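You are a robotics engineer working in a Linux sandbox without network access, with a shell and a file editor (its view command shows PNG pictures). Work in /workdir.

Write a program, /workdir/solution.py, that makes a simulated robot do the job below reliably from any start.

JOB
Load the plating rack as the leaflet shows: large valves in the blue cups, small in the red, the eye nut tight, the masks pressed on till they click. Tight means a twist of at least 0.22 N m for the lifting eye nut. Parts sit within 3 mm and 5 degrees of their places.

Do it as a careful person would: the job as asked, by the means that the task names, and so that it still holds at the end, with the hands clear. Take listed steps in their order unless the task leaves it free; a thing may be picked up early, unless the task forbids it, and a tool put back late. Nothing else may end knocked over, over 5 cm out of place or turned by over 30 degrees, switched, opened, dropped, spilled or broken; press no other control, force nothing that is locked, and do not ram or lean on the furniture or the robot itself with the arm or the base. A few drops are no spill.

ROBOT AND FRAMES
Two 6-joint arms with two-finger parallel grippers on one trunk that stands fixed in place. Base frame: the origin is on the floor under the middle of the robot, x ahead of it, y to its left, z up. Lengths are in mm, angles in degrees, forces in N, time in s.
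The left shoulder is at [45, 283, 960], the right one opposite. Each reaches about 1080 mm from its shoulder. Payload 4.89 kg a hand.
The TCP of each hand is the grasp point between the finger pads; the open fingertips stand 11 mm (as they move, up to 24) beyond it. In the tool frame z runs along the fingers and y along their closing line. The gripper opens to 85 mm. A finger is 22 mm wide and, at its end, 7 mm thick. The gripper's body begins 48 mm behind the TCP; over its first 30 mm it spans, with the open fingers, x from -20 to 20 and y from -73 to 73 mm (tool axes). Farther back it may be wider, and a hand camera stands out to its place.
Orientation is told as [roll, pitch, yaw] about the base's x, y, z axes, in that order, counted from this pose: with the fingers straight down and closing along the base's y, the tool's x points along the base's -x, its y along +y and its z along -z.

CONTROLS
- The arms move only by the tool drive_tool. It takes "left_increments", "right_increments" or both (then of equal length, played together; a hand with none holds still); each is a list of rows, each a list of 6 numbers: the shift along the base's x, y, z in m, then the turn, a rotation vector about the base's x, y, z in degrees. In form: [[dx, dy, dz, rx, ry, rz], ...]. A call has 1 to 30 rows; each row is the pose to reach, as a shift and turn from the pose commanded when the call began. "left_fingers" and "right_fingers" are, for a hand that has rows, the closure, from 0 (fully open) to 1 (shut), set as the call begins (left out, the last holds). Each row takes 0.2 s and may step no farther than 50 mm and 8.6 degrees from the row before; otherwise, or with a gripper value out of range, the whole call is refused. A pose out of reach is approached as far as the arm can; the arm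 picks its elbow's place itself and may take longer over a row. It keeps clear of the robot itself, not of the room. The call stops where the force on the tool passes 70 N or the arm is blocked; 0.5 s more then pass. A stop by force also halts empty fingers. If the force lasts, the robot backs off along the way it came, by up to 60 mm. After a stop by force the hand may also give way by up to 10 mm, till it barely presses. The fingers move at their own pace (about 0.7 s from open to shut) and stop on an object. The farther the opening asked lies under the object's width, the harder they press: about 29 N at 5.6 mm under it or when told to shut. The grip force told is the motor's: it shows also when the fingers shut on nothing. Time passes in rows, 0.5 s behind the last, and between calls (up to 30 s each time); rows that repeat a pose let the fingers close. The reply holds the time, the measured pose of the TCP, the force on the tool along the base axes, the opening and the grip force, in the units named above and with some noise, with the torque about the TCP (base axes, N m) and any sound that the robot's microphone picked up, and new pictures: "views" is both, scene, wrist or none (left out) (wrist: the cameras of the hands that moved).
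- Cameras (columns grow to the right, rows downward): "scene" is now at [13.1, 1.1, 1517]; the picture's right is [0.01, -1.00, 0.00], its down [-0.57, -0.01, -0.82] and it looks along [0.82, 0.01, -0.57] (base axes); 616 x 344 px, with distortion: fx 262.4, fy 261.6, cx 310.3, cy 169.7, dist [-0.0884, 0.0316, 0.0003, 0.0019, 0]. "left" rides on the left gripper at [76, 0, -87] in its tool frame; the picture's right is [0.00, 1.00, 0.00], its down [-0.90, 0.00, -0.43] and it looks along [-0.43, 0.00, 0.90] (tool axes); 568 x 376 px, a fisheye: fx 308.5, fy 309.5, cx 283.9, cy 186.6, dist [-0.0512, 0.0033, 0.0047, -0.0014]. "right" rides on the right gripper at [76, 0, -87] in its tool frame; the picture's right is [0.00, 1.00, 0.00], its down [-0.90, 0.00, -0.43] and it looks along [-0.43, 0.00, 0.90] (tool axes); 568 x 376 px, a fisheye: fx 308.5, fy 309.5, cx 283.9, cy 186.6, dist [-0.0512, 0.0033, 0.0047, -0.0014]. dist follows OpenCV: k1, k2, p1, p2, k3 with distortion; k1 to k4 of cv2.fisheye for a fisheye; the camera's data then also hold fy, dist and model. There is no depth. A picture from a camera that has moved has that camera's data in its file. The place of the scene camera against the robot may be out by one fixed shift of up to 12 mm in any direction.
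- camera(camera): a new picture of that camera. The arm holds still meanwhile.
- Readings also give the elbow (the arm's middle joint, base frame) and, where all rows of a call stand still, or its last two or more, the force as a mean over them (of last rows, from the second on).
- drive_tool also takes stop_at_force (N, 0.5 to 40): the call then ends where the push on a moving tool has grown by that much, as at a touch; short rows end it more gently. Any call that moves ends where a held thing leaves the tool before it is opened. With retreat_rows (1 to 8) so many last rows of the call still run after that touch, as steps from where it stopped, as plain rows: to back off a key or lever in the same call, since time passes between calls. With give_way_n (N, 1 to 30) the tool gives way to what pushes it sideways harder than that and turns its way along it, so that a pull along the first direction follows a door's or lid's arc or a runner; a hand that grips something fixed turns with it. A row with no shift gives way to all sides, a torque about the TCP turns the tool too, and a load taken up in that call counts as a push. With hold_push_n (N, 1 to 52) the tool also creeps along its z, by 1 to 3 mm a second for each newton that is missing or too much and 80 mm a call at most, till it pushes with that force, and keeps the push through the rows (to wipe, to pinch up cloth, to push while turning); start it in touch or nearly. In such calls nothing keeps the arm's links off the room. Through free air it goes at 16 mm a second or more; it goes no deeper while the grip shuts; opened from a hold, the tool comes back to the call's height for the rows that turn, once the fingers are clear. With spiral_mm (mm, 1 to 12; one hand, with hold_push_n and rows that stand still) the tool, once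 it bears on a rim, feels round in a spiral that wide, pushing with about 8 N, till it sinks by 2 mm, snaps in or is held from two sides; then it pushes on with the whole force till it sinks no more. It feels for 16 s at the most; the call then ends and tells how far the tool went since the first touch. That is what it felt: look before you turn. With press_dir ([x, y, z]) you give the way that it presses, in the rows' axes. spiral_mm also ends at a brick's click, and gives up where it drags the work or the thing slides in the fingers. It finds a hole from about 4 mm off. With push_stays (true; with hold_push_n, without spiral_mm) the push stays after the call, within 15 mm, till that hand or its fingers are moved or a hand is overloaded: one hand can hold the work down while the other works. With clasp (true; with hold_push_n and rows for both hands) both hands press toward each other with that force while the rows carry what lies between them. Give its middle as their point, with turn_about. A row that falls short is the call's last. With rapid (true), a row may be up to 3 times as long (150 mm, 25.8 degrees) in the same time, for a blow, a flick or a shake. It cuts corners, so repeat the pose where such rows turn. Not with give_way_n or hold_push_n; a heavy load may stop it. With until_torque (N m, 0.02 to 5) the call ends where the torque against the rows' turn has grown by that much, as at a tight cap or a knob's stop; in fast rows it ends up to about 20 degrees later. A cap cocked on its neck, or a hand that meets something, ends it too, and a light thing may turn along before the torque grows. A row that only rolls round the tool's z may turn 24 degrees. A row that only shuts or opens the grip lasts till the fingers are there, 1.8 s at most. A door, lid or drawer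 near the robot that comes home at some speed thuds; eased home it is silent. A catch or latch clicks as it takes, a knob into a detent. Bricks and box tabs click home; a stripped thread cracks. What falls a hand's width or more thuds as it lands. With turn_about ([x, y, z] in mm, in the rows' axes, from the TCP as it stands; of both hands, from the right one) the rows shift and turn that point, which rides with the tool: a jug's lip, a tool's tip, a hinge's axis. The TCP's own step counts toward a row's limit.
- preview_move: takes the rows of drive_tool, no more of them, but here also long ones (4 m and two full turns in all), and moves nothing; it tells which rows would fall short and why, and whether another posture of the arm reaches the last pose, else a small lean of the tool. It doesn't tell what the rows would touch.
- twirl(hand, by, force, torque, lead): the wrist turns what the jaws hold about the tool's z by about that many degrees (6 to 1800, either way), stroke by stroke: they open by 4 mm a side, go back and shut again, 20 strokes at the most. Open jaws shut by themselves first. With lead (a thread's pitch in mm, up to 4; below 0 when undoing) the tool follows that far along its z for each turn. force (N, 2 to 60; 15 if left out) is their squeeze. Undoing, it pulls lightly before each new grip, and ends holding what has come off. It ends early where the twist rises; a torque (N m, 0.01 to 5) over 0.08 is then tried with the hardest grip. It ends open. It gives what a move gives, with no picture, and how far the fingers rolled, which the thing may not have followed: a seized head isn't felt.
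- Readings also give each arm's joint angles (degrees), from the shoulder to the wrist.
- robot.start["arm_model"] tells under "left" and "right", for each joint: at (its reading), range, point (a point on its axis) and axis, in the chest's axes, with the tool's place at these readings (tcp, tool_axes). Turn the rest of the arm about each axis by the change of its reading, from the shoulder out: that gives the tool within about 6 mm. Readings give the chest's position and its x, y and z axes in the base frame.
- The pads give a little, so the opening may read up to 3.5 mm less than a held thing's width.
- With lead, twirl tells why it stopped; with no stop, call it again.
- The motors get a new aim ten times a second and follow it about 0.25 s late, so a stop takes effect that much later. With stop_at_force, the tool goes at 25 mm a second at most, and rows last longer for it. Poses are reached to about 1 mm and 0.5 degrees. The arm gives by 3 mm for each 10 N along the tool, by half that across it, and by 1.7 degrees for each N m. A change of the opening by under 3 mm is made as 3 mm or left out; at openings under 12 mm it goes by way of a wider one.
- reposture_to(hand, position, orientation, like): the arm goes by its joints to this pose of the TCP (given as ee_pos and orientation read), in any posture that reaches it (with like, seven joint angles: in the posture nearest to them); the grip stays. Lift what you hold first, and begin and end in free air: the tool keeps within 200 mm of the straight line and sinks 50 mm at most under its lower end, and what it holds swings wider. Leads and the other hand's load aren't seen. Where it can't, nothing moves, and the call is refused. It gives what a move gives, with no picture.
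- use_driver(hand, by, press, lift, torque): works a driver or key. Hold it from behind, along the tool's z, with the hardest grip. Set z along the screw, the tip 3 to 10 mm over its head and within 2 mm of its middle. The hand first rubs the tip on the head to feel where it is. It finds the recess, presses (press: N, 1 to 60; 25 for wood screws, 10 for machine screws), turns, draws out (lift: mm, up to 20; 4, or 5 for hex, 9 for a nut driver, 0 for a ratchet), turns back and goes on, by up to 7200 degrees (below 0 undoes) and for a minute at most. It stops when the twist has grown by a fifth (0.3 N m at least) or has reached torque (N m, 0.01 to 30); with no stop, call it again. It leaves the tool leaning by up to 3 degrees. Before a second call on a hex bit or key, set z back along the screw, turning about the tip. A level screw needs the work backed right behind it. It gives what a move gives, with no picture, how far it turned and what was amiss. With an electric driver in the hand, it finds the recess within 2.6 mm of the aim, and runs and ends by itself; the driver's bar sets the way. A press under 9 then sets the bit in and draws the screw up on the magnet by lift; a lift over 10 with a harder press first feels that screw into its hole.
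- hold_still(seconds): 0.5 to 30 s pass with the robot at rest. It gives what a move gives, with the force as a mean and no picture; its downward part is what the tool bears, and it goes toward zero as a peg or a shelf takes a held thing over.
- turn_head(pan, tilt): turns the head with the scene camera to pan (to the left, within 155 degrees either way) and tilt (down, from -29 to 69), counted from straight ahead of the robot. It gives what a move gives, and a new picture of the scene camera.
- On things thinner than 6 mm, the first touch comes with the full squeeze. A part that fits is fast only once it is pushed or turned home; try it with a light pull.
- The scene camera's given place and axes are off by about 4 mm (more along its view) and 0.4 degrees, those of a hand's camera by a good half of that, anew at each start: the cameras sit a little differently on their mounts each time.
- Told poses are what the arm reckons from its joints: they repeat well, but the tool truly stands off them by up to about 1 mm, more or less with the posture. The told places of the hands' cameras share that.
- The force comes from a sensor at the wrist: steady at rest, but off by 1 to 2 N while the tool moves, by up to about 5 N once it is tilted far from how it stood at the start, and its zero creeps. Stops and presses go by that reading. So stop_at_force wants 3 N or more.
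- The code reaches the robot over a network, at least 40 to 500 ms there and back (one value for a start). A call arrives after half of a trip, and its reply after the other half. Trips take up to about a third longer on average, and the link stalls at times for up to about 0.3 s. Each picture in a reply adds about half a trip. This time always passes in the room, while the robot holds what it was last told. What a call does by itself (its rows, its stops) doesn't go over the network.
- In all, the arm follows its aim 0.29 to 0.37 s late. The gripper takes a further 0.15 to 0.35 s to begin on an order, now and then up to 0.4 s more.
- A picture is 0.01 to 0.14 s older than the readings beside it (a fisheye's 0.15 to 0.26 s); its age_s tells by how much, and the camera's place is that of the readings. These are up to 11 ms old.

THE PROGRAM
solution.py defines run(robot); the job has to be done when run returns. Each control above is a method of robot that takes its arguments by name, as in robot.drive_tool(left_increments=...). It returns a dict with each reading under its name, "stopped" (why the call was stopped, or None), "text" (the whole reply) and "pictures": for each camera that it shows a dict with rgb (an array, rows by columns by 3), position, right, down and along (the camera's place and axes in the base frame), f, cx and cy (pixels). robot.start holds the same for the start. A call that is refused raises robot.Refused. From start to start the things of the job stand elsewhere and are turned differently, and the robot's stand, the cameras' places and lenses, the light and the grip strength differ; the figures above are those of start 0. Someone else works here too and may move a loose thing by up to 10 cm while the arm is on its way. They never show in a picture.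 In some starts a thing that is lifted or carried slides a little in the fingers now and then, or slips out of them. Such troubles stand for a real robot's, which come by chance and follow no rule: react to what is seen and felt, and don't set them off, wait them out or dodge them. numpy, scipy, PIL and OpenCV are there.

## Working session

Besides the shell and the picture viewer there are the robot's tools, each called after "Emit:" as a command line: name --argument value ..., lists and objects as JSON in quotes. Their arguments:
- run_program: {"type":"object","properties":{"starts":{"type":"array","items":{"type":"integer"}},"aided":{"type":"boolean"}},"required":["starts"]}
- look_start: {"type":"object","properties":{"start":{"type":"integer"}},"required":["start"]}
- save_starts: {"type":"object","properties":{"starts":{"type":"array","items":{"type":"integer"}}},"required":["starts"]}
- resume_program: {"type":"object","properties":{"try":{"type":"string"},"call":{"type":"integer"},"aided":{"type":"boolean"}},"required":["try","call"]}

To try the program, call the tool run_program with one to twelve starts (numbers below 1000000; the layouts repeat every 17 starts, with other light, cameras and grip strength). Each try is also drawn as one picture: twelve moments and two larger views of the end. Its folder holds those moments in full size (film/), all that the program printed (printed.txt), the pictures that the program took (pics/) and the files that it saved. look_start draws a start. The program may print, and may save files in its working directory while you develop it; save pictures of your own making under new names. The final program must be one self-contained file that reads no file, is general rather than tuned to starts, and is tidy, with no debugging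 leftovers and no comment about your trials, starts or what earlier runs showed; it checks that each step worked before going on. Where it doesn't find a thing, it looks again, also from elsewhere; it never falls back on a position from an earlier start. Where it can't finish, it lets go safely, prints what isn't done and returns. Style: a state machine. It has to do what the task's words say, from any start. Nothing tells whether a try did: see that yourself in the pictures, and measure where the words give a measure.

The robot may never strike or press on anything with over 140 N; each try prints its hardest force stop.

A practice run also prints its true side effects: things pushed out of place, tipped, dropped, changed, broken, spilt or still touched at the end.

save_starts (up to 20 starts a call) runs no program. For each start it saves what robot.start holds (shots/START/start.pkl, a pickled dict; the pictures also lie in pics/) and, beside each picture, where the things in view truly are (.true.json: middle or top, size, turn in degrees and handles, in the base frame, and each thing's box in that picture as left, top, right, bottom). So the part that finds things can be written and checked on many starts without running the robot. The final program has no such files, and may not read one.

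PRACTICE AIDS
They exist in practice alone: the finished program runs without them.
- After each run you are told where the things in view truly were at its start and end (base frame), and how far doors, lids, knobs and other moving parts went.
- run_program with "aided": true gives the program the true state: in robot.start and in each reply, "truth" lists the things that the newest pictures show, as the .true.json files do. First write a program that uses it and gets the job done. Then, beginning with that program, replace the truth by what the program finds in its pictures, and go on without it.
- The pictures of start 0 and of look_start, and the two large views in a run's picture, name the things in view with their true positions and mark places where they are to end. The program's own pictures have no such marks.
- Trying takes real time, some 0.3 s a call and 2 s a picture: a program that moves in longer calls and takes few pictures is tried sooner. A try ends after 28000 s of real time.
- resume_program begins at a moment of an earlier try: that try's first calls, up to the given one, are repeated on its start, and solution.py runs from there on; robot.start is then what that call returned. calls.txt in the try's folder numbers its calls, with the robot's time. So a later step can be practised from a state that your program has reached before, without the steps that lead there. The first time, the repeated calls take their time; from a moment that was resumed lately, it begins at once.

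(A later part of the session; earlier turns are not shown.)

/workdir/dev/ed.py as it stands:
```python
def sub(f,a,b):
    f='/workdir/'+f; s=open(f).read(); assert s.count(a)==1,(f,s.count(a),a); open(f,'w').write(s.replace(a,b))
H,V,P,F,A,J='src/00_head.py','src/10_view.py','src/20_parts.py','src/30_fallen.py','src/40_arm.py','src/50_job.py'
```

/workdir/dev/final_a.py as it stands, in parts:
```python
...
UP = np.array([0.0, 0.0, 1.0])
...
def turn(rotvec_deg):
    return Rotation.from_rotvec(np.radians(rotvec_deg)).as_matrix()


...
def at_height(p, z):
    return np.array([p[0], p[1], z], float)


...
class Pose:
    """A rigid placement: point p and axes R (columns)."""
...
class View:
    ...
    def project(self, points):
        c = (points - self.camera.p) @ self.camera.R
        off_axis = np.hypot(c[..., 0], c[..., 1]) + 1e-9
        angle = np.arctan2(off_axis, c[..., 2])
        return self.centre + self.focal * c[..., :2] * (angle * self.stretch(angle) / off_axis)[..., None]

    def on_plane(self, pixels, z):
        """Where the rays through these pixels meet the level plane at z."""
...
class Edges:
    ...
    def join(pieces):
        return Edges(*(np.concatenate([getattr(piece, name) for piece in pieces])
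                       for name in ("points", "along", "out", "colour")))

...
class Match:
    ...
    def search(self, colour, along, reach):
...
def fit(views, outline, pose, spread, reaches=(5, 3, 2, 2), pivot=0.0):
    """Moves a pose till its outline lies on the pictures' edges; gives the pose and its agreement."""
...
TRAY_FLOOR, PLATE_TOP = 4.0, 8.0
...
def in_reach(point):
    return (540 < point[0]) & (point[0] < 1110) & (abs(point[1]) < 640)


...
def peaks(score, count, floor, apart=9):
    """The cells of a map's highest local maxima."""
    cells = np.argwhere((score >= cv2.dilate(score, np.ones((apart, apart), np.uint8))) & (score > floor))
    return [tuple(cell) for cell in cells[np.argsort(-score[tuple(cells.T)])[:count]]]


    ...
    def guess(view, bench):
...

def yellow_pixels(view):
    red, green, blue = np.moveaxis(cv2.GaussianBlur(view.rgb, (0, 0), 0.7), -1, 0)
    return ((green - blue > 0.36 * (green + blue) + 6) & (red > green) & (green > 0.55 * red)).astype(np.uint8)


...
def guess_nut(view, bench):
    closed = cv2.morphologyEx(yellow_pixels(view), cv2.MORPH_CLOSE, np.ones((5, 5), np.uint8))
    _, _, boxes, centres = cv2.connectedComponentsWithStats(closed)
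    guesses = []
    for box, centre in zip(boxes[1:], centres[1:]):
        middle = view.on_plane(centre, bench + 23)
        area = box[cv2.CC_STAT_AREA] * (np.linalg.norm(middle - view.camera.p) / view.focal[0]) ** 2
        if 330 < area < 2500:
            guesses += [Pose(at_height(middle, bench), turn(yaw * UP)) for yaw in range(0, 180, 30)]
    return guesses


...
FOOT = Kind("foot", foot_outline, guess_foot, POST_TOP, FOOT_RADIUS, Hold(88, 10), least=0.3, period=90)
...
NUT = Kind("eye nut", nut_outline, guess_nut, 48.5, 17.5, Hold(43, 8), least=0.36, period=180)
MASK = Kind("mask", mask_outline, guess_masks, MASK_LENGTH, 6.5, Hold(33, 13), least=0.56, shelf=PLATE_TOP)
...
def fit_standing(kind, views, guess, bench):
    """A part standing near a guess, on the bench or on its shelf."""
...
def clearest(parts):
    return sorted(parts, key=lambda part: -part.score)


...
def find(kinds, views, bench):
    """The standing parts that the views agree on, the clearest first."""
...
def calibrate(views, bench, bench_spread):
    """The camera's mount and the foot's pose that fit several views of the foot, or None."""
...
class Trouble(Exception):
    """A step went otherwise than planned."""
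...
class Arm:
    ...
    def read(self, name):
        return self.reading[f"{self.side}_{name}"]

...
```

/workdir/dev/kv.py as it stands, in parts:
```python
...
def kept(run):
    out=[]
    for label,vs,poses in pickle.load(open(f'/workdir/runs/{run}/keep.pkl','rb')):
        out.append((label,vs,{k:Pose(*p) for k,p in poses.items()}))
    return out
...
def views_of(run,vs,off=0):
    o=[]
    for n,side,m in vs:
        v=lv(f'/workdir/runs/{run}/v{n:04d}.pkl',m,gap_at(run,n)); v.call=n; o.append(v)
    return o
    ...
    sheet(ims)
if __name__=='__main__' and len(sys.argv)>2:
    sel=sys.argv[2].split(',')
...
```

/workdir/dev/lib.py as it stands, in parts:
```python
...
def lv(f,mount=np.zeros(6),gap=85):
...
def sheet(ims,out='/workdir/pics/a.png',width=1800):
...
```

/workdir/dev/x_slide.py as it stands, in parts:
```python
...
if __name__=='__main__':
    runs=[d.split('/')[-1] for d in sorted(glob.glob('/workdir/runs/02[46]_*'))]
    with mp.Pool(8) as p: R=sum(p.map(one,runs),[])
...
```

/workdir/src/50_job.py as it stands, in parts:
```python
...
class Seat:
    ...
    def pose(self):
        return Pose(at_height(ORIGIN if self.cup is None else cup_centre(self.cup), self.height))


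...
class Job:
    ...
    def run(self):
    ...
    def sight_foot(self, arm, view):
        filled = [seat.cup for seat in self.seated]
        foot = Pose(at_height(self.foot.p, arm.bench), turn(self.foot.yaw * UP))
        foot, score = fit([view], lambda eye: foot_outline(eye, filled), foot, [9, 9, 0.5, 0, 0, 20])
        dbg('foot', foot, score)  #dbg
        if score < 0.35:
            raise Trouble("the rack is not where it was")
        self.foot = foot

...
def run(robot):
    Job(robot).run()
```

View /workdir/pics/a.png

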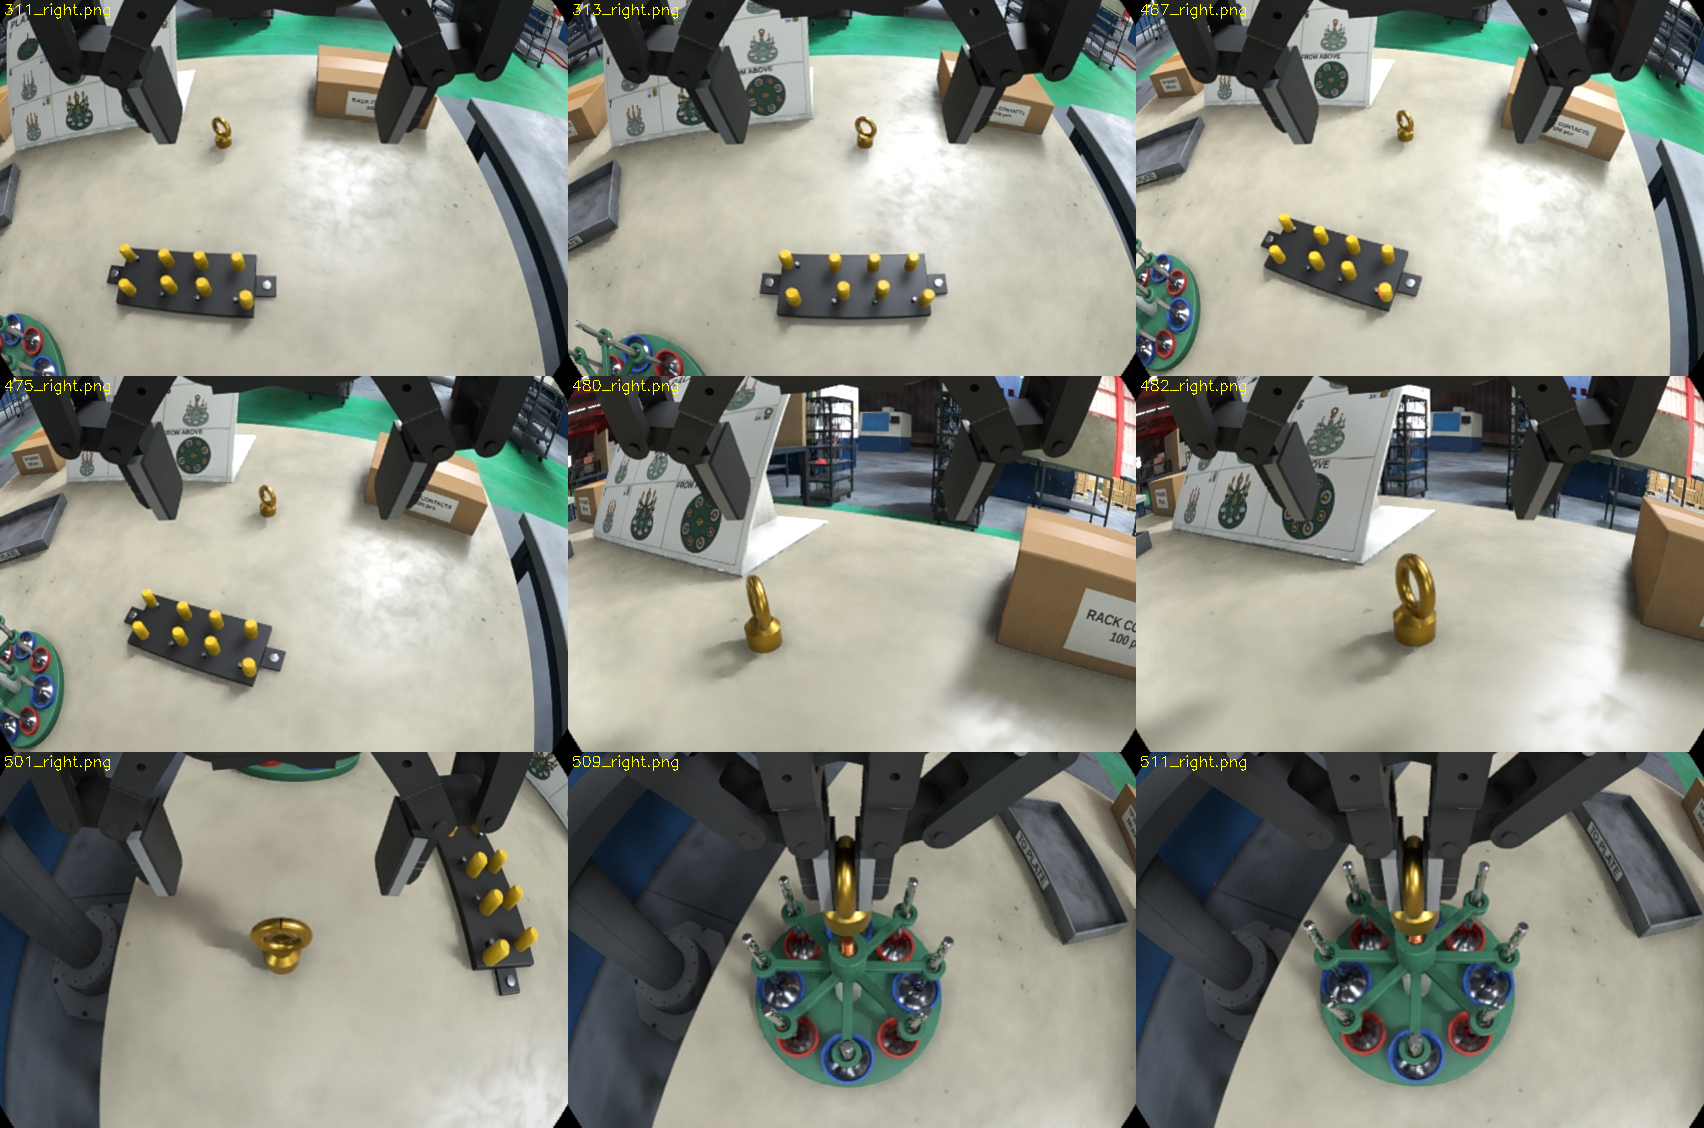

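```bash
cd /workdir && for d in runs/02[46]_start*; do n=$(grep -n "STATE TIGHTEN" $d/log.txt | head -1 | cut -d: -f1); echo $d; sed -n "$((n-4)),$((n-1))p" $d/log.txt | grep -v "nut over" | cut -c1-230; done
```

```text
runs/024_start102
runs/024_start103
573 r t1046.2 n18 hold_pu=4 until_t=0.15 [692.9, 1.1, 893.9] [-0.1, -0.2, -90.0] F [-2.2, -6.5, 2.4] Tz 0.05 g 8.0 34.9 
574 r t1048.6 n8 stop_at=8 [692.9, 1.0, 893.9] [-0.1, -0.2, -90.0] F [-0.9, -0.8, -2.3] Tz 0.0 g 8.0 35.0 stopped in row 8 (right hand): the force on the tool changed by as muc
runs/024_start105
438 r t806.4 n18 hold_pu=4 until_t=0.15 [691.0, 74.5, 894.6] [0.0, -0.3, -89.8] F [-0.8, 0.4, 3.2] Tz 0.05 g 8.0 40.5 
439 r t808.7 n8 stop_at=8 [691.0, 74.5, 894.6] [0.0, -0.3, -89.7] F [-1.4, -0.3, -1.5] Tz -0.02 g 8.0 40.6 stopped in row 8 (right hand): the force on the tool changed by as muc
runs/024_start108
644 r t1454.3 n18 hold_pu=4 until_t=0.15 [690.9, 0.7, 893.8] [0.1, -0.1, -90.1] F [1.2, -0.7, 3.0] Tz 0.04 g 7.9 32.1 
645 r t1456.8 n8 stop_at=8 [690.9, 0.7, 893.9] [0.0, -0.1, -90.1] F [0.9, -0.6, -2.5] Tz 0.0 g 7.9 31.6 stopped in row 7 (right hand): the force on the tool changed by as muc
runs/024_start113
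294 r t569.8 n18 hold_pu=4 until_t=0.15 [689.3, 0.5, 894.4] [0.1, -0.3, -89.9] F [0.7, -0.1, 2.7] Tz 0.07 g 8.1 30.7 
295 r t572.1 n8 stop_at=8 [689.3, 0.5, 894.4] [0.1, -0.3, -89.7] F [-0.1, -0.3, -1.5] Tz 0.0 g 8.1 31.2 stopped in row 7 (right hand): the force on the tool changed by as muc
runs/024_start115
288 r t481.7 n18 hold_pu=4 until_t=0.15 [693.1, 1.3, 894.3] [0.0, -0.2, -90.1] F [-1.8, -6.4, 2.5] Tz 0.03 g 7.9 43.9 
289 r t483.9 n8 stop_at=8 [693.1, 1.2, 894.3] [0.0, -0.1, -90.2] F [-0.5, -0.9, -2.0] Tz -0.01 g 7.9 43.5 stopped in row 8 (right hand): the force on the tool changed by as muc
runs/026_start102
386 r t669.9 n18 hold_pu=4 until_t=0.15 [691.9, -0.6, 894.9] [0.0, 0.0, -90.1] F [0.3, -8.4, 2.9] Tz 0.02 g 8.0 38.6 
387 r t672.4 n9 stop_at=8 [691.9, -0.6, 895.0] [0.0, 0.0, -90.1] F [-0.2, 0.0, -1.0] Tz -0.01 g 8.0 38.9 stopped in row 9 (right hand): the force on the tool changed by as muc
runs/026_start121
302 r t586.0 n18 hold_pu=4 until_t=0.15 [689.6, 1.0, 894.1] [0.2, 0.2, -89.7] F [-0.8, 0.9, 3.5] Tz 0.04 g 8.1 33.9 
303 r t588.4 n8 stop_at=8 [689.6, 1.0, 894.1] [0.1, 0.3, -89.7] F [-1.4, 0.6, -1.6] Tz 0.01 g 8.1 34.5 stopped in row 8 (right hand): the force on the tool changed by as muc
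runs/026_start123
306 r t539.3 n18 hold_pu=4 until_t=0.15 [691.6, 2.7, 896.1] [-0.1, 0.6, -90.3] F [-4.0, 6.8, 4.1] Tz 0.03 g 7.9 39.5 
307 r t541.6 n9 stop_at=8 [691.5, 2.7, 896.2] [0.2, 0.5, -90.3] F [-1.0, 0.4, -1.6] Tz 0.01 g 7.9 39.9 stopped in row 9 (right hand): the force on the tool changed by as muc
runs/026_start124
541 r t922.6 n18 hold_pu=4 until_t=0.15 [659.6, 51.7, 894.4] [0.1, -0.3, -89.8] F [0.6, 1.2, 3.1] Tz 0.06 g 8.1 43.1 
542 r t924.6 n8 stop_at=8 [659.7, 51.7, 894.4] [0.0, -0.3, -89.8] F [-0.3, 0.3, -2.3] Tz 0.04 g 8.1 42.9 stopped in row 7 (right hand): the force on the tool changed by as muc
runs/026_start126
463 r t877.6 n18 hold_pu=4 until_t=0.15 [690.1, 0.9, 894.2] [0.1, -0.1, -90.1] F [1.5, 1.0, 3.9] Tz 0.04 g 8.1 32.7 
464 r t879.7 n8 stop_at=8 [690.1, 0.9, 894.2] [0.1, -0.1, -90.5] F [1.4, 1.8, -1.8] Tz 0.03 g 8.1 32.4 stopped in row 7 (right hand): the force on the tool changed by as muc
runs/026_start127
284 r t468.6 n18 hold_pu=4 until_t=0.15 [684.9, -2.3, 894.3] [-0.2, -0.1, -89.9] F [0.2, 2.3, 2.9] Tz 0.04 g 8.2 30.2 
285 r t470.7 n8 stop_at=8 [684.9, -2.2, 894.3] [-0.2, -0.2, -89.8] F [0.0, -0.3, -2.2] Tz 0.01 g 8.2 30.8 stopped in row 7 (right hand): the force on the tool changed by as muc
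runs/026_start128
375 r t728.2 n18 hold_pu=4 until_t=0.15 [691.4, 0.3, 894.8] [0.0, -0.1, -89.7] F [2.0, -2.4, 4.0] Tz 0.04 g 8.1 36.0 
376 r t730.7 n9 stop_at=8 [691.4, 0.3, 894.8] [0.0, -0.1, -89.7] F [-0.1, 0.2, -1.5] Tz 0.0 g 8.1 35.4 stopped in row 8 (right hand): the force on the tool changed by as muc
runs/026_start129
351 r t651.0 n18 hold_pu=4 until_t=0.15 [688.5, 5.5, 893.9] [0.1, 0.0, -90.0] F [1.0, 2.9, 3.5] Tz 0.03 g 8.0 36.1 
352 r t653.2 n8 stop_at=8 [688.5, 5.6, 893.9] [0.1, 0.0, -90.1] F [-0.6, -0.6, -1.2] Tz -0.03 g 8.0 35.3 stopped in row 7 (right hand): the force on the tool changed by as muc
runs/026_start131
322 r t582.8 n18 hold_pu=4 until_t=0.15 [689.2, -1.0, 895.8] [0.0, 0.1, -90.2] F [-1.7, -10.2, 4.7] Tz 0.04 g 8.1 42.8 
323 r t585.0 n9 stop_at=8 [689.2, -1.0, 895.8] [0.0, 0.0, -90.7] F [0.3, -3.4, -1.6] Tz 0.05 g 8.1 42.4 stopped in row 8 (right hand): the force on the tool changed by as muc
runs/026_start133
340 r t667.7 n18 hold_pu=4 until_t=0.15 [690.7, 1.3, 893.9] [0.0, 0.4, -90.4] F [0.7, 5.3, 1.3] Tz 0.04 g 7.9 32.3 
341 r t670.2 n7 stop_at=8 [690.8, 1.3, 893.9] [0.0, 0.4, -90.6] F [-0.4, 0.6, -1.5] Tz 0.0 g 7.9 32.7 stopped in row 7 (right hand): the force on the tool changed by as muc
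runs/026_start134
467 r t914.7 n18 hold_pu=4 until_t=0.15 [683.2, -3.9, 894.4] [0.4, -0.2, -90.0] F [2.5, -1.8, 3.5] Tz 0.03 g 8.0 37.2 
468 r t917.0 n8 stop_at=8 [683.2, -3.9, 894.5] [0.2, -0.2, -90.0] F [-0.6, 0.1, -2.0] Tz 0.0 g 8.0 36.9 stopped in row 8 (right hand): the force on the tool changed by as muc
runs/026_start135
328 r t571.5 n18 hold_pu=4 until_t=0.15 [686.1, -1.4, 893.9] [0.5, -0.1, -90.0] F [2.1, -2.5, 2.8] Tz 0.03 g 8.1 28.8 
329 r t573.8 n8 stop_at=8 [686.2, -1.4, 893.9] [0.3, -0.1, -89.9] F [-0.5, -0.2, -2.8] Tz 0.0 g 8.1 28.7 stopped in row 8 (right hand): the force on the tool changed by as mucsed: invalid option -- '4'
Usage: sed [OPTION]... {script-only-if-no-other-script} [input-file]...

  -n, --quiet, --silent
                 suppress automatic printing of pattern space
      --debug
                 annotate program execution
  -e script, --expression=script
                 add the script to the commands to be executed
  -f script-file, --file=script-file
                 add the contents of script-file to the commands to be executed
  --follow-symlinks
                 follow symlinks when processing in place
  -i[SUFFIX], --in-place[=SUFFIX]
                 edit files in place (makes backup if SUFFIX supplied)
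  -l N, --line-length=N
                 specify the desired line-wrap length for the 'l' command
  --posix
                 disable all GNU extensions.
  -E, -r, --regexp-extended
                 use extended regular expressions in the script
                 (for portability use POSIX -E).
  -s, --separate
                 consider files as separate rather than as a single,
                 continuous long stream.
      --sandbox
                 operate in sandbox mode (disable e/r/w commands).
  -u, --unbuffered
                 load minimal amounts of data from the input files and flush
                 the output buffers more often
  -z, --null-data
                 separate lines by NUL characters
      --help     display this help and exit
      --version  output version information and exit

If no -e, --expression, -f, or --file option is given, then the first
non-option argument is taken as the sed script to interpret.  All
remaining arguments are names of input files; if no input files are
specified, then the standard input is read.

GNU sed home page: <https://www.gnu.org/software/sed/>.
General help using GNU software: <https://www.gnu.org/gethelp/>.
```

```bash
cd /workdir && cat > dev/x_nut204.py <<'E'
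exec(open('/workdir/dev/lib.py').read())
D='/workdir/runs/027_start204/pics/'
vs=[lv(D+f'{n:03d}_right.png') for n in (46,48,51,54)]
m,foot=calibrate(vs,740,0)
for ns in ((311,313),(332,334),(467,469),(475,477),(480,482)):
    vs=[lv(D+f'{n:03d}_right.png',m) for n in ns]
    print(ns)
    for v in vs:
        gs=guess_nut(v,740)
        for k in range(0,len(gs),6):
            if gs[k].p[0]>950:
                ps=[fit_standing(NUT,vs,g,740) for g in gs[k:k+6]]
                print('  ',gs[k].p,in_reach(gs[k].p),[(round(p.score,2),round(p.pose.yaw),p.pose.p.round()) for p in clearest(ps)[:2]])
                raw=[fit(vs,nut_outline,g,[9,9,5,0,0,20],(7,4,3,2)) for g in gs[k:k+6]]
                print('      raw',[(round(s,2),round(p.yaw),round(p.p[2])) for p,s in raw])
E
python dev/x_nut204.py
```

```text
calib [-2.54 -0.11 -4.97 -0.02  0.08 -0.12] <[686.53  -0.15 740.  ] y19.6 l0.1> [0.76 0.74 0.81 0.79]
(311, 313)
(332, 334)
(467, 469)
(475, 477)
   [1065.01 -233.04  740.  ] True [(np.float64(0.76), 148, array([1080., -231.,  740.])), (np.float64(0.76), 148, array([1080., -231.,  740.]))]
      raw [(np.float64(0.76), -33, 743), (np.float64(0.26), 55, 747), (np.float64(0.26), 55, 747), (np.float64(0.37), 78, 744), (np.float64(0.76), 147, 743), (np.float64(0.76), 147, 743)]
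(480, 482)
   [1069.32 -240.31  740.  ] True [(np.float64(0.69), 147, array([1078., -231.,  740.])), (0.0, -21, array([1074., -238.,  737.]))]
      raw [(np.float64(0.12), -21, 737), (np.float64(0.13), 10, 735), (np.float64(0.11), 82, 736), (np.float64(0.13), 93, 739), (np.float64(0.22), 121, 740), (np.float64(0.37), 147, 739)]
   [1070.86 -235.69  740.  ] True [(np.float64(0.72), 147, array([1078., -231.,  740.])), (np.float64(0.42), -16, array([1078., -231.,  740.]))]
      raw [(np.float64(0.18), -26, 737), (np.float64(0.42), -15, 741), (np.float64(0.2), 79, 738), (np.float64(0.16), 90, 734), (np.float64(0.14), 114, 739), (np.float64(0.72), 147, 741)]
```

```bash
cd /workdir && cat > dev/x_nut204.py <<'E'
import sys; sys.argv=sys.argv[:1]
exec(open('/workdir/dev/kv.py').read())
def blobs(view,bench,k=5):
    closed = cv2.morphologyEx(yellow_pixels(view), cv2.MORPH_CLOSE, np.ones((k, k), np.uint8))
    _, _, boxes, centres = cv2.connectedComponentsWithStats(closed)
    for box, centre in zip(boxes[1:], centres[1:]):
        middle = view.on_plane(centre, bench + 23)
        s=(np.linalg.norm(middle - view.camera.p) / view.focal[0])
        if in_reach(middle) and box[4]*s*s>60: yield middle.round(), round(box[4]*s*s), round(box[2]*s), round(box[3]*s)
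D='/workdir/runs/027_start204/pics/'
m=np.array([-2.54,-0.11,-4.97,-0.02,0.08,-0.12])
ims=[]
for n in (311,313,332,334,467,469,475,477):
    v=lv(D+f'{n:03d}_right.png',m)
    print(n,[b for b in blobs(v,740) if b[0][0]>950], 'masks',[b[1] for b in blobs(v,740) if b[0][0]<950])
    c=v.project(np.array([1078.,-231,765])).astype(int)
    sl=np.s_[max(c[1]-25,0):c[1]+25,max(c[0]-25,0):c[0]+25]
    a=v.rgb[sl].astype(np.uint8)[:,:,::-1]; b=np.dstack([yellow_pixels(v)[sl]*255]*3)
    ims.append(cv2.resize(np.vstack([a,b]),None,fx=4,fy=4,interpolation=cv2.INTER_NEAREST))
sheet(ims)
E
python dev/x_nut204.py
```

```text
311 [(array([1061., -236.,  763.]), 313, 19, 26)] masks [151, 190, 240, 217, 156, 181, 203, 192]
313 [(array([1058., -232.,  763.]), 210, 17, 18)] masks [85, 167, 139, 87, 94, 118, 98, 166]
332 [(array([1056., -244.,  763.]), 186, 16, 16)] masks [249, 265, 262, 280, 229, 231, 235, 175]
334 [] masks [124, 86, 136, 109, 90, 96, 105, 124]
467 [(array([1062., -238.,  763.]), 296, 17, 26)] masks [166, 212, 236, 169, 249, 197, 217, 194]
469 [(array([1062., -232.,  763.]), 317, 24, 28)] masks [78, 103, 150, 182, 97, 109, 152, 178]
475 [(array([1064., -237.,  763.]), 310, 19, 27)] masks [161, 212, 232, 254, 173, 195, 213, 196]
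477 [(array([1065., -233.,  763.]), 337, 24, 32)] masks [81, 107, 163, 186, 94, 107, 154, 177]
```

View /workdir/pics/a.png

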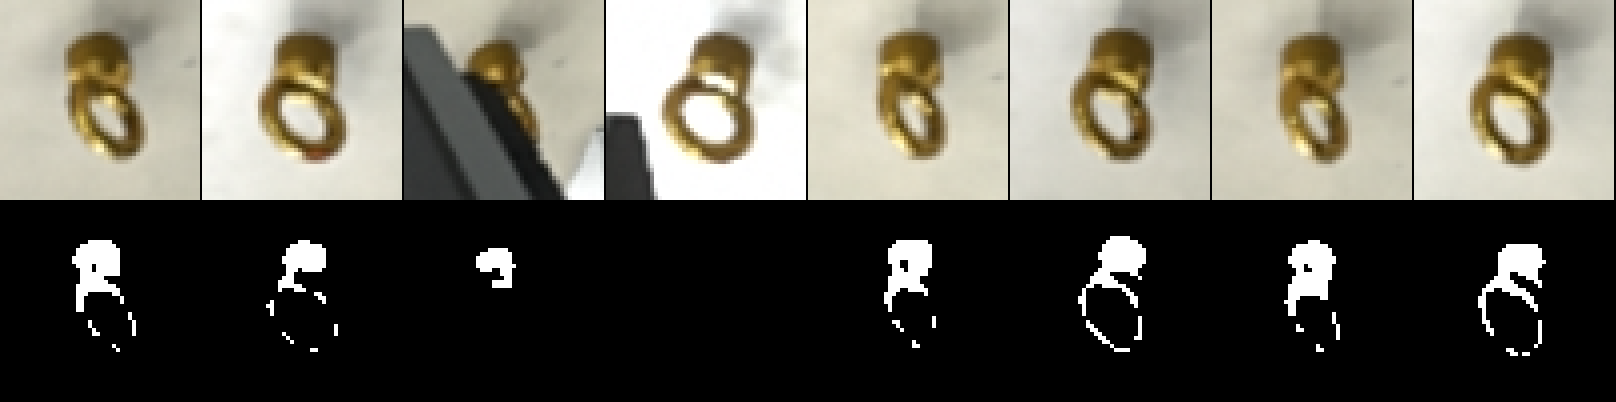

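```bash
cd /workdir && cat > dev/x_nutg.py <<'E'
import sys; sys.argv=sys.argv[:1]
exec(open('/workdir/dev/kv.py').read())
import glob,multiprocessing as mp,time,dataclasses
def yp(view,share):
    red, green, blue = np.moveaxis(cv2.GaussianBlur(view.rgb, (0, 0), 0.7), -1, 0)
    return ((green - blue > share * (green + blue) + 6) & (red > green) & (green > 0.55 * red)).astype(np.uint8)
def mk(cfg):
    def g(view,bench):
        mids=[]
        for share,lo in cfg:
            closed = cv2.morphologyEx(yp(view,share), cv2.MORPH_CLOSE, np.ones((5, 5), np.uint8))
            _, _, boxes, centres = cv2.connectedComponentsWithStats(closed)
            for box, centre in zip(boxes[1:], centres[1:]):
                middle = view.on_plane(centre, bench + 23)
                area = box[cv2.CC_STAT_AREA] * (np.linalg.norm(middle - view.camera.p) / view.focal[0]) ** 2
                if lo < area < 2500: mids.append(middle)
        return [Pose(at_height(m, bench), turn(yaw * UP)) for m in mids for yaw in range(0, 180, 30)]
    return g
CFG=[[(0.36,330)],[(0.2,450)],[(0.36,330),(0.2,450)],[(0.36,330),(0.15,450)]]
def one(run):
    sets=[]
    if run=='204':
        D='/workdir/runs/027_start204/pics/'; m=np.array([-2.54,-0.11,-4.97,-0.02,0.08,-0.12])
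        sets=[[lv(D+f'{n:03d}_right.png',m) for n in ns] for ns in ((311,313),(332,334),(467,469))]
    else:
        S=[vs for label,vs,P in kept(run) if label=='survey' and vs[0][1]=='right']
        sets=[views_of(run,vs) for vs in S[:2]]
    out=[]
    for vs in sets:
        line=f'{run[-8:]:9}'
        for cfg in CFG:
            k=dataclasses.replace(NUT,guess=mk(cfg)); t=time.time()
            ng=sum(in_reach(g.p) for v in vs for g in k.guess(v,740))//6
            f=find([k],vs,740)
            line+=f'| g{ng:2} '+' '.join(f'{p.score:.2f}@{p.pose.p[0]:.0f},{p.pose.p[1]:.0f}' for p in f).ljust(30)
        out.append(line)
    return out
if __name__=='__main__':
    runs=['204']+[d.split('/')[-1] for d in sorted(glob.glob('/workdir/runs/02[46]_*')+glob.glob('/workdir/runs/01[56]_*'))]
    with mp.Pool(2) as p:
        for o in p.imap(one,runs): print('\n'.join(o))
E
time python dev/x_nutg.py
```

```text
204      | g 0                               | g 2 0.78@1079,-231                | g 2 0.78@1079,-231                | g 2 0.78@1079,-231                
204      | g 0                               | g 1                               | g 1                               | g 3 0.97@1079,-231                
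204      | g 0                               | g 2 0.80@1079,-231                | g 2 0.80@1079,-231                | g 2 0.80@1079,-231                
_start10 | g 2 0.64@959,-357                 | g 2 0.64@959,-357                 | g 4 0.64@959,-357                 | g 5 0.64@959,-357                 
5_start9 | g 1 0.64@998,-347                 | g 2 0.65@998,-347                 | g 3 0.65@998,-347                 | g 3 0.65@998,-347                 
_start11 | g 2 0.73@904,-351                 | g 2 0.73@904,-351                 | g 4 0.73@904,-351                 | g 4 0.73@904,-351                 
_start11 | g 2 0.73@904,-351                 | g 2 0.73@904,-351                 | g 4 0.73@904,-351                 | g 4 0.73@904,-351                 
_start13 | g 2 0.56@878,-343                 | g 2 0.56@878,-343                 | g 4 0.56@878,-343                 | g 4 0.56@878,-343                 
_start13 | g 2                               | g 2                               | g 4                               | g 4                               
_start14 | g 1 0.71@1057,-331                | g 2 0.71@1057,-331                | g 3 0.71@1057,-331                | g 3 0.71@1057,-331                
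_start15 | g 2 0.72@1047,-298                | g 2 0.72@1047,-298                | g 4 0.72@1047,-298                | g 4 0.72@1047,-298                
_start15 | g 0                               | g 0                               | g 0                               | g 0                               
_start16 | g 1 0.68@1012,-348                | g 2 0.68@1012,-348                | g 3 0.68@1012,-348                | g 3 0.68@1012,-348                
_start16 | g 2 0.71@1012,-348                | g 2 0.70@1012,-348                | g 4 0.71@1012,-348                | g 4 0.71@1012,-348                
_start18 | g 2 0.54@1015,-348                | g 2 0.54@1015,-348                | g 4 0.54@1015,-348                | g 4 0.54@1015,-348                
_start18 | g 0                               | g 0                               | g 0                               | g 0                               
start102 | g 2 0.66@1082,-230                | g 2 0.66@1082,-230                | g 4 0.66@1082,-230                | g 4 0.66@1082,-230                
start102 | g 2 0.65@1082,-230                | g 2 0.65@1082,-230                | g 4 0.65@1082,-230                | g 4 0.65@1082,-230                
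start103 | g 1 0.54@1015,-346                | g 2 0.54@1014,-346                | g 3 0.54@1014,-346                | g 3 0.54@1015,-346                
start103 | g 0                               | g 0                               | g 0                               | g 0                               
start105 | g 1 0.55@1009,-341                | g 2 0.55@1009,-341                | g 3 0.55@1009,-341                | g 3 0.55@1009,-341                
start108 | g 2 0.45@894,-358                 | g 2 0.46@894,-358                 | g 4 0.46@894,-358                 | g 4 0.45@894,-358                 
start108 | g 2 0.47@894,-358                 | g 2 0.47@894,-358                 | g 4 0.47@894,-358                 | g 4 0.47@894,-358                 
start113 | g 2 0.78@906,-352                 | g 2 0.78@906,-352                 | g 4 0.78@906,-352                 | g 4 0.78@906,-352                 
start115 | g 2 0.64@878,-339                 | g 2 0.64@878,-339                 | g 4 0.64@878,-339                 | g 4 0.64@878,-339                 
start102 | g 1 0.70@1081,-230                | g 2 0.70@1081,-230                | g 3 0.70@1081,-230                | g 3 0.70@1081,-230                
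start121 | g 1 0.68@1001,-331                | g 2 0.68@1001,-331                | g 3 0.68@1001,-331                | g 3 0.68@1001,-331                
start123 | g 1 0.62@1007,-328                | g 2 0.62@1007,-328                | g 3 0.62@1007,-328                | g 3 0.62@1007,-328                
start124 | g 2 0.83@908,-361                 | g 2 0.83@908,-361                 | g 4 0.83@908,-361                 | g 4 0.83@908,-361                 
start124 | g 2 0.81@908,-361                 | g 2 0.81@908,-361                 | g 4 0.81@908,-361                 | g 4 0.81@908,-361                 
start126 | g 2 0.78@982,-334                 | g 2 0.78@982,-334                 | g 4 0.78@982,-334                 | g 4 0.78@982,-334                 
start126 | g 2 0.87@983,-334                 | g 2 0.87@983,-334                 | g 4 0.87@983,-334                 | g 4 0.87@983,-334                 
start127 | g 2 0.70@925,-358                 | g 2 0.70@925,-358                 | g 4 0.70@925,-358                 | g 5 0.70@925,-358                 
start128 | g 2 0.68@997,-348                 | g 2 0.67@997,-348                 | g 4 0.68@997,-348                 | g 4 0.68@997,-348                 
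start128 | g 0                               | g 0                               | g 0                               | g 0                               
start129 | g 2 0.79@959,-359                 | g 3 0.79@959,-359                 | g 5 0.79@959,-359                 | g 5 0.79@959,-359                 
start131 | g 2 0.79@983,-330                 | g 3 0.79@983,-330                 | g 5 0.79@983,-330                 | g 5 0.79@983,-330                 
start133 | g 1 0.78@1055,-331                | g 2 0.77@1055,-331                | g 3 0.78@1055,-331                | g 3 0.78@1055,-331                
start133 | g 0                               | g 0                               | g 0                               | g 0                               
start134 | g 1 0.84@1047,-298                | g 2 0.84@1047,-298                | g 3 0.84@1047,-298                | g 3 0.84@1047,-298                
start134 | g 1 0.58@739,140                  | g 1 0.58@739,140                  | g 2 0.58@739,140                  | g 2 0.58@739,140                  
start135 | g 2 0.74@1012,-348                | g 2 0.74@1012,-348                | g 4 0.74@1012,-348                | g 4 0.74@1012,-348                
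real	0m22.549s
user	0m36.491s
sys	0m0.783s
```

```bash
cd /workdir && cat > dev/x_maskg.py <<'E'
exec(open('/workdir/dev/x_nutg.py').read().split("CFG=")[0])
def mm(shares):
    def g(view,bench):
        out=[]
        for s in shares:
            depth = cv2.distanceTransform(yp(view,s), cv2.DIST_L2, 5)
            middles = [view.on_plane(cell[::-1], bench + PLATE_TOP + 10) for cell in peaks(cv2.GaussianBlur(depth, (0, 0), 2), 30, 1.5, 7)]
            out+=[Pose(at_height(middle, bench + PLATE_TOP)) for middle in middles]
        return out
    return g
def one(run):
    if run=='204':
        D='/workdir/runs/027_start204/pics/'; m=np.array([-2.54,-0.11,-4.97,-0.02,0.08,-0.12])
        sets=[[lv(D+f'{n:03d}_right.png',m) for n in ns] for ns in ((311,313),(332,334),(467,469))]
    else:
        S=[vs for label,vs,P in kept(run) if label=='survey' and vs[0][1]=='right']
        sets=[views_of(run,vs) for vs in S[:1]]
    out=[]
    for vs in sets:
        line=f'{run[-8:]:9}'
        for sh in ((0.36,),(0.28,),(0.2,)):
            k=dataclasses.replace(MASK,guess=mm(sh))
            ng=sum(in_reach(g.p) for v in vs for g in k.guess(v,740))
            f=find([k],vs,740)
            line+=f'| g{ng:2} n{len(f)} min {min([p.score for p in f],default=0):.2f} '
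        k=dataclasses.replace(NUT,guess=mk([(0.36,380),(0.17,380)]))
        line+=f'| nut g{sum(in_reach(g.p) for v in vs for g in k.guess(v,740))//6} '+' '.join(f'{p.score:.2f}' for p in find([k],vs,740))
        out.append(line)
    return out
if __name__=='__main__':
    runs=['204']+[d.split('/')[-1] for d in sorted(glob.glob('/workdir/runs/02[46]_*')+glob.glob('/workdir/runs/01[56]_*'))]
    with mp.Pool(2) as p:
        for o in p.imap(one,runs): print('\n'.join(o))
E
time python dev/x_maskg.py
```

```text
204      | g18 n8 min 0.72 | g18 n8 min 0.72 | g18 n8 min 0.72 | nut g2 0.78
204      | g16 n8 min 0.80 | g18 n8 min 0.80 | g18 n8 min 0.80 | nut g4 
204      | g18 n8 min 0.74 | g18 n8 min 0.74 | g18 n8 min 0.74 | nut g2 0.80
_start10 | g18 n8 min 0.75 | g18 n8 min 0.75 | g18 n8 min 0.75 | nut g4 0.64
5_start9 | g18 n8 min 0.71 | g18 n8 min 0.71 | g18 n8 min 0.71 | nut g3 0.65
_start11 | g20 n8 min 0.70 | g21 n8 min 0.70 | g24 n8 min 0.70 | nut g4 0.73
_start13 | g21 n8 min 0.73 | g20 n8 min 0.73 | g21 n8 min 0.73 | nut g4 0.56
_start14 | g17 n8 min 0.70 | g17 n8 min 0.70 | g18 n8 min 0.70 | nut g3 0.71
_start15 | g18 n8 min 0.77 | g18 n8 min 0.77 | g18 n8 min 0.77 | nut g4 0.72
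_start16 | g19 n8 min 0.70 | g18 n8 min 0.70 | g18 n8 min 0.70 | nut g3 0.68
_start18 | g18 n8 min 0.63 | g18 n8 min 0.63 | g20 n8 min 0.63 | nut g4 0.54
start102 | g18 n8 min 0.76 | g18 n8 min 0.76 | g18 n8 min 0.76 | nut g3 0.66
start103 | g17 n8 min 0.68 | g18 n8 min 0.68 | g18 n8 min 0.68 | nut g3 0.54
start105 | g18 n8 min 0.62 | g18 n8 min 0.62 | g19 n8 min 0.62 | nut g2 0.55
start108 | g22 n8 min 0.73 | g19 n8 min 0.73 | g19 n8 min 0.73 | nut g4 0.45
start113 | g20 n8 min 0.75 | g23 n8 min 0.75 | g21 n8 min 0.75 | nut g4 0.78
start115 | g22 n8 min 0.82 | g20 n8 min 0.82 | g22 n8 min 0.81 | nut g4 0.64
start102 | g18 n8 min 0.79 | g18 n8 min 0.79 | g18 n8 min 0.79 | nut g2 0.70
start121 | g18 n8 min 0.59 | g18 n8 min 0.59 | g18 n8 min 0.59 | nut g2 0.68
start123 | g18 n8 min 0.67 | g18 n8 min 0.67 | g18 n8 min 0.67 | nut g3 0.62
start124 | g19 n8 min 0.71 | g24 n8 min 0.71 | g26 n8 min 0.71 | nut g4 0.83
start126 | g18 n8 min 0.73 | g18 n8 min 0.73 | g18 n8 min 0.73 | nut g4 0.78
start127 | g20 n8 min 0.70 | g22 n8 min 0.70 | g24 n8 min 0.70 | nut g5 0.70
start128 | g18 n8 min 0.75 | g18 n8 min 0.75 | g21 n8 min 0.75 | nut g4 0.68
start129 | g18 n8 min 0.79 | g21 n8 min 0.79 | g22 n8 min 0.79 | nut g5 0.79
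start131 | g19 n8 min 0.71 | g18 n8 min 0.71 | g22 n8 min 0.71 | nut g5 0.79
start133 | g17 n8 min 0.81 | g17 n8 min 0.81 | g18 n8 min 0.81 | nut g3 0.78
start134 | g18 n8 min 0.80 | g18 n8 min 0.80 | g18 n8 min 0.80 | nut g3 0.84
start135 | g18 n8 min 0.73 | g18 n8 min 0.73 | g18 n8 min 0.73 | nut g3 0.74
real	0m16.967s
user	0m28.334s
sys	0m0.417s
```

```bash
cd /workdir && grep -h "calib" runs/026_start129/log.txt | cut -c1-200; echo; python - <<'E'
import glob,re,collections,numpy as np
d=collections.defaultdict(list)
for f in sorted(glob.glob('runs/02[46]_start*/log.txt')+glob.glob('runs/01[56]_start*/log.txt')):
    r=f.split('/')[1][-8:]
    for l in open(f):
        if m:=re.search(r'\] (found|close|seated) ([a-z ]+?) <.*> (?:off \[.*\] )?([\d.]+) ',l): d[m[1],m[2]].append((float(m[3]),r))
        elif m:=re.search(r'\] foot <.*> ([\d.]+)',l): d['foot',''].append((float(m[1]),r))
        elif m:=re.search(r'\] calib .*> \[(.*)\]',l): d['calib',''].append((min(map(float,m[1].split())),r))
for k,v in sorted(d.items()):
    v.sort(); s=np.array([a for a,_ in v])
    print(k,len(v),'pct',np.percentile(s,[5,25,50]).round(2),'low:',' '.join(f'{a}' for a,_ in v if a>0)[:90], 'zeros',(s==0).sum())
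E
python - <<'E'
exec(open('/workdir/dev/lib.py').read())
fs=sorted(glob.glob('/workdir/runs/027_start205/pics/*.png'))[3:26]
print([f[-13:-4] for f in fs])
E
```

```text
   [28] calib [ 4.4  -3.46 -1.   -1.08 -0.55 -0.08] <[715.46  76.81 740.  ] y30.7 l1.0> [0.19 0.7  0.65 0.72]
   [57] calib [ 1.33 -0.23  0.32 -0.18  0.19  0.02] <[690.07   4.1  740.  ] y31.4 l0.2> [0.81 0.69 0.74 0.71]
   [60] calib [ 1.33  0.16 -0.49 -0.19  0.19  0.03] <[690.07   4.1  740.9 ] y31.4 l0.2> [0.81 0.69 0.75 0.71]
   [71] calib [ 0.06  0.16  6.05 -0.23  0.    0.17] <[688.63   3.13 740.  ] y31.1 l0.1> [0.75 0.76 0.8  0.78]
   [74] calib [ 0.06  0.33  5.69 -0.23  0.    0.17] <[688.63   3.13 740.4 ] y31.1 l0.1> [0.75 0.76 0.8  0.78]

('calib', '') 105 pct [0.68 0.71 0.73] low: 0.19 0.67 0.67 0.67 0.67 0.68 0.68 0.69 0.69 0.69 0.69 0.7 0.7 0.7 0.7 0.7 0.7 0.7 0.7 0.7 zeros 0
('close', 'eye nut') 49 pct [0.44 0.55 0.61] low: 0.44 0.44 0.44 0.44 0.47 0.47 0.48 0.5 0.52 0.53 0.53 0.55 0.55 0.56 0.56 0.57 0.57 0.58 0 zeros 1
('close', 'foot') 28 pct [0.69 0.73 0.74] low: 0.04 0.69 0.7 0.71 0.72 0.72 0.72 0.73 0.73 0.73 0.74 0.74 0.74 0.74 0.74 0.75 0.75 0.75 0 zeros 0
('close', 'large valve') 120 pct [0.51 0.64 0.7 ] low: 0.54 0.55 0.56 0.57 0.57 0.58 0.58 0.58 0.58 0.6 0.6 0.6 0.6 0.6 0.61 0.61 0.61 0.61 0.62  zeros 6
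('close', 'mask') 198 pct [0.75 0.82 0.86] low: 0.68 0.68 0.69 0.71 0.73 0.75 0.75 0.75 0.76 0.76 0.77 0.77 0.78 0.78 0.78 0.78 0.78 0.79  zeros 4
('close', 'sleeve') 37 pct [0.   0.6  0.66] low: 0.6 0.6 0.62 0.63 0.64 0.65 0.66 0.66 0.66 0.66 0.66 0.66 0.66 0.67 0.68 0.69 0.69 0.69 0. zeros 8
('close', 'small valve') 110 pct [0.62 0.68 0.74] low: 0.57 0.57 0.58 0.59 0.62 0.62 0.63 0.63 0.64 0.64 0.64 0.64 0.64 0.65 0.65 0.65 0.65 0.65  zeros 0
('close', 'spider') 30 pct [0.78 0.81 0.83] low: 0.46 0.78 0.79 0.79 0.8 0.8 0.81 0.81 0.81 0.81 0.82 0.82 0.82 0.83 0.83 0.83 0.83 0.84 0. zeros 0
('foot', '') 1518 pct [0.52 0.57 0.63] low: 0.39 0.4 0.41 0.42 0.42 0.42 0.43 0.43 0.43 0.43 0.44 0.44 0.44 0.44 0.44 0.45 0.45 0.45 0 zeros 0
('seated', 'large valve') 162 pct [0.08 0.65 0.74] low: 0.03 0.05 0.05 0.06 0.06 0.07 0.07 0.08 0.08 0.1 0.11 0.12 0.14 0.18 0.18 0.19 0.2 0.2 0.2 zeros 0
('seated', 'mask') 199 pct [0.52 0.74 0.83] low: 0.02 0.04 0.07 0.11 0.11 0.12 0.13 0.15 0.45 0.51 0.52 0.52 0.55 0.56 0.57 0.61 0.62 0.62  zeros 0
('seated', 'sleeve') 28 pct [0.3  0.65 0.68] low: 0.13 0.13 0.62 0.62 0.62 0.63 0.65 0.65 0.66 0.66 0.67 0.67 0.67 0.67 0.68 0.68 0.68 0.68  zeros 0
('seated', 'small valve') 133 pct [0.13 0.58 0.69] low: 0.01 0.01 0.04 0.05 0.08 0.09 0.12 0.13 0.15 0.15 0.19 0.22 0.28 0.29 0.32 0.44 0.44 0.47  zeros 0
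('seated', 'spider') 28 pct [0.36 0.66 0.68] low: 0.22 0.24 0.59 0.63 0.63 0.64 0.65 0.66 0.66 0.66 0.67 0.67 0.67 0.67 0.68 0.69 0.69 0.69  zeros 0
['003_right', '007_right', '010_right', '/028_left', '/031_left', '/034_left', '/036_left', '042_right', '046_right', '048_right', '/066_left', '/069_left', '/071_left', '/074_left', '084_right', '087_right', '089_right', '091_right', '099_right', '102_right', '105_right', '108_right', '116_right']
```

```bash
cd /workdir && python - <<'E'
exec(open('/workdir/dev/ed.py').read())
sub(P,'''def yellow_pixels(view):
    red, green, blue = np.moveaxis(cv2.GaussianBlur(view.rgb, (0, 0), 0.7), -1, 0)
    return ((green - blue > 0.36 * (green + blue) + 6) & (red > green) & (green > 0.55 * red)).astype(np.uint8)
''','''def yellow_pixels(view, purity=0.36):
    red, green, blue = np.moveaxis(cv2.GaussianBlur(view.rgb, (0, 0), 0.7), -1, 0)
    return ((green - blue > purity * (green + blue) + 6) & (red > green) & (green > 0.55 * red)).astype(np.uint8)
''')
sub(P,'''    closed = cv2.morphologyEx(yellow_pixels(view), cv2.MORPH_CLOSE, np.ones((5, 5), np.uint8))
    _, _, boxes, centres = cv2.connectedComponentsWithStats(closed)
    guesses = []
    for box, centre in zip(boxes[1:], centres[1:]):
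        middle = view.on_plane(centre, bench + 23)
        area = box[cv2.CC_STAT_AREA] * (np.linalg.norm(middle - view.camera.p) / view.focal[0]) ** 2
        if 330 < area < 2500:
            guesses += [Pose(at_height(middle, bench), turn(yaw * UP)) for yaw in range(0, 180, 30)]
    return guesses
''','''    """Yellow patches larger than a mask; from afar, the thin ring is only faintly yellow."""
    guesses = []
    for purity in (0.36, 0.17):
        closed = cv2.morphologyEx(yellow_pixels(view, purity), cv2.MORPH_CLOSE, np.ones((5, 5), np.uint8))
        _, _, boxes, centres = cv2.connectedComponentsWithStats(closed)
        for box, centre in zip(boxes[1:], centres[1:]):
            middle = view.on_plane(centre, bench + 23)
            area = box[cv2.CC_STAT_AREA] * (np.linalg.norm(middle - view.camera.p) / view.focal[0]) ** 2
            if 350 < area < 2500:
                guesses += [Pose(at_height(middle, bench), turn(yaw * UP)) for yaw in range(0, 180, 30)]
    return guesses
''')
sub(J,'''        if score < 0.35:
            raise Trouble("the rack is not where it was")''','''        if score < FOOT.least:
            raise Trouble("the rack is not where it was")''')
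E
grep -n "def let_go" -B2 -A8 src/50_job.py; grep -n "set_foot_down" src/*.py dev/*.py
```

```text
375-        return True
376-
377:    def let_go(self, arm):
378-        top = (arm.aim @ arm.held).place(arm.kind.height * UP)
379-        arm.release(arm.width + OPENING)
380-        arm.move(arm.aim.raised(max(top[2] - arm.aim.p[2], -10) + 32), speed=60)
381-
382-    def set_down(self, arm, goal):
383-        """Lowers the held part till it rests, with the tool about at the goal, and lets go."""
384-        force = 12 if arm.kind is FOOT else 5
385-        if not arm.move(goal.raised(10), speed=SLOW, stop_at_force=force):
src/50_job.py:390:    def set_foot_down(self, arm):
src/50_job.py:432:            self.set_foot_down(arm)
src/50_job.py:548:            foot = self.set_foot_down(arm)
dev/final_a.py:1489:    def set_foot_down(self, arm):
dev/final_a.py:1530:            self.set_foot_down(arm)
dev/final_a.py:1641:            foot = self.set_foot_down(arm)
```

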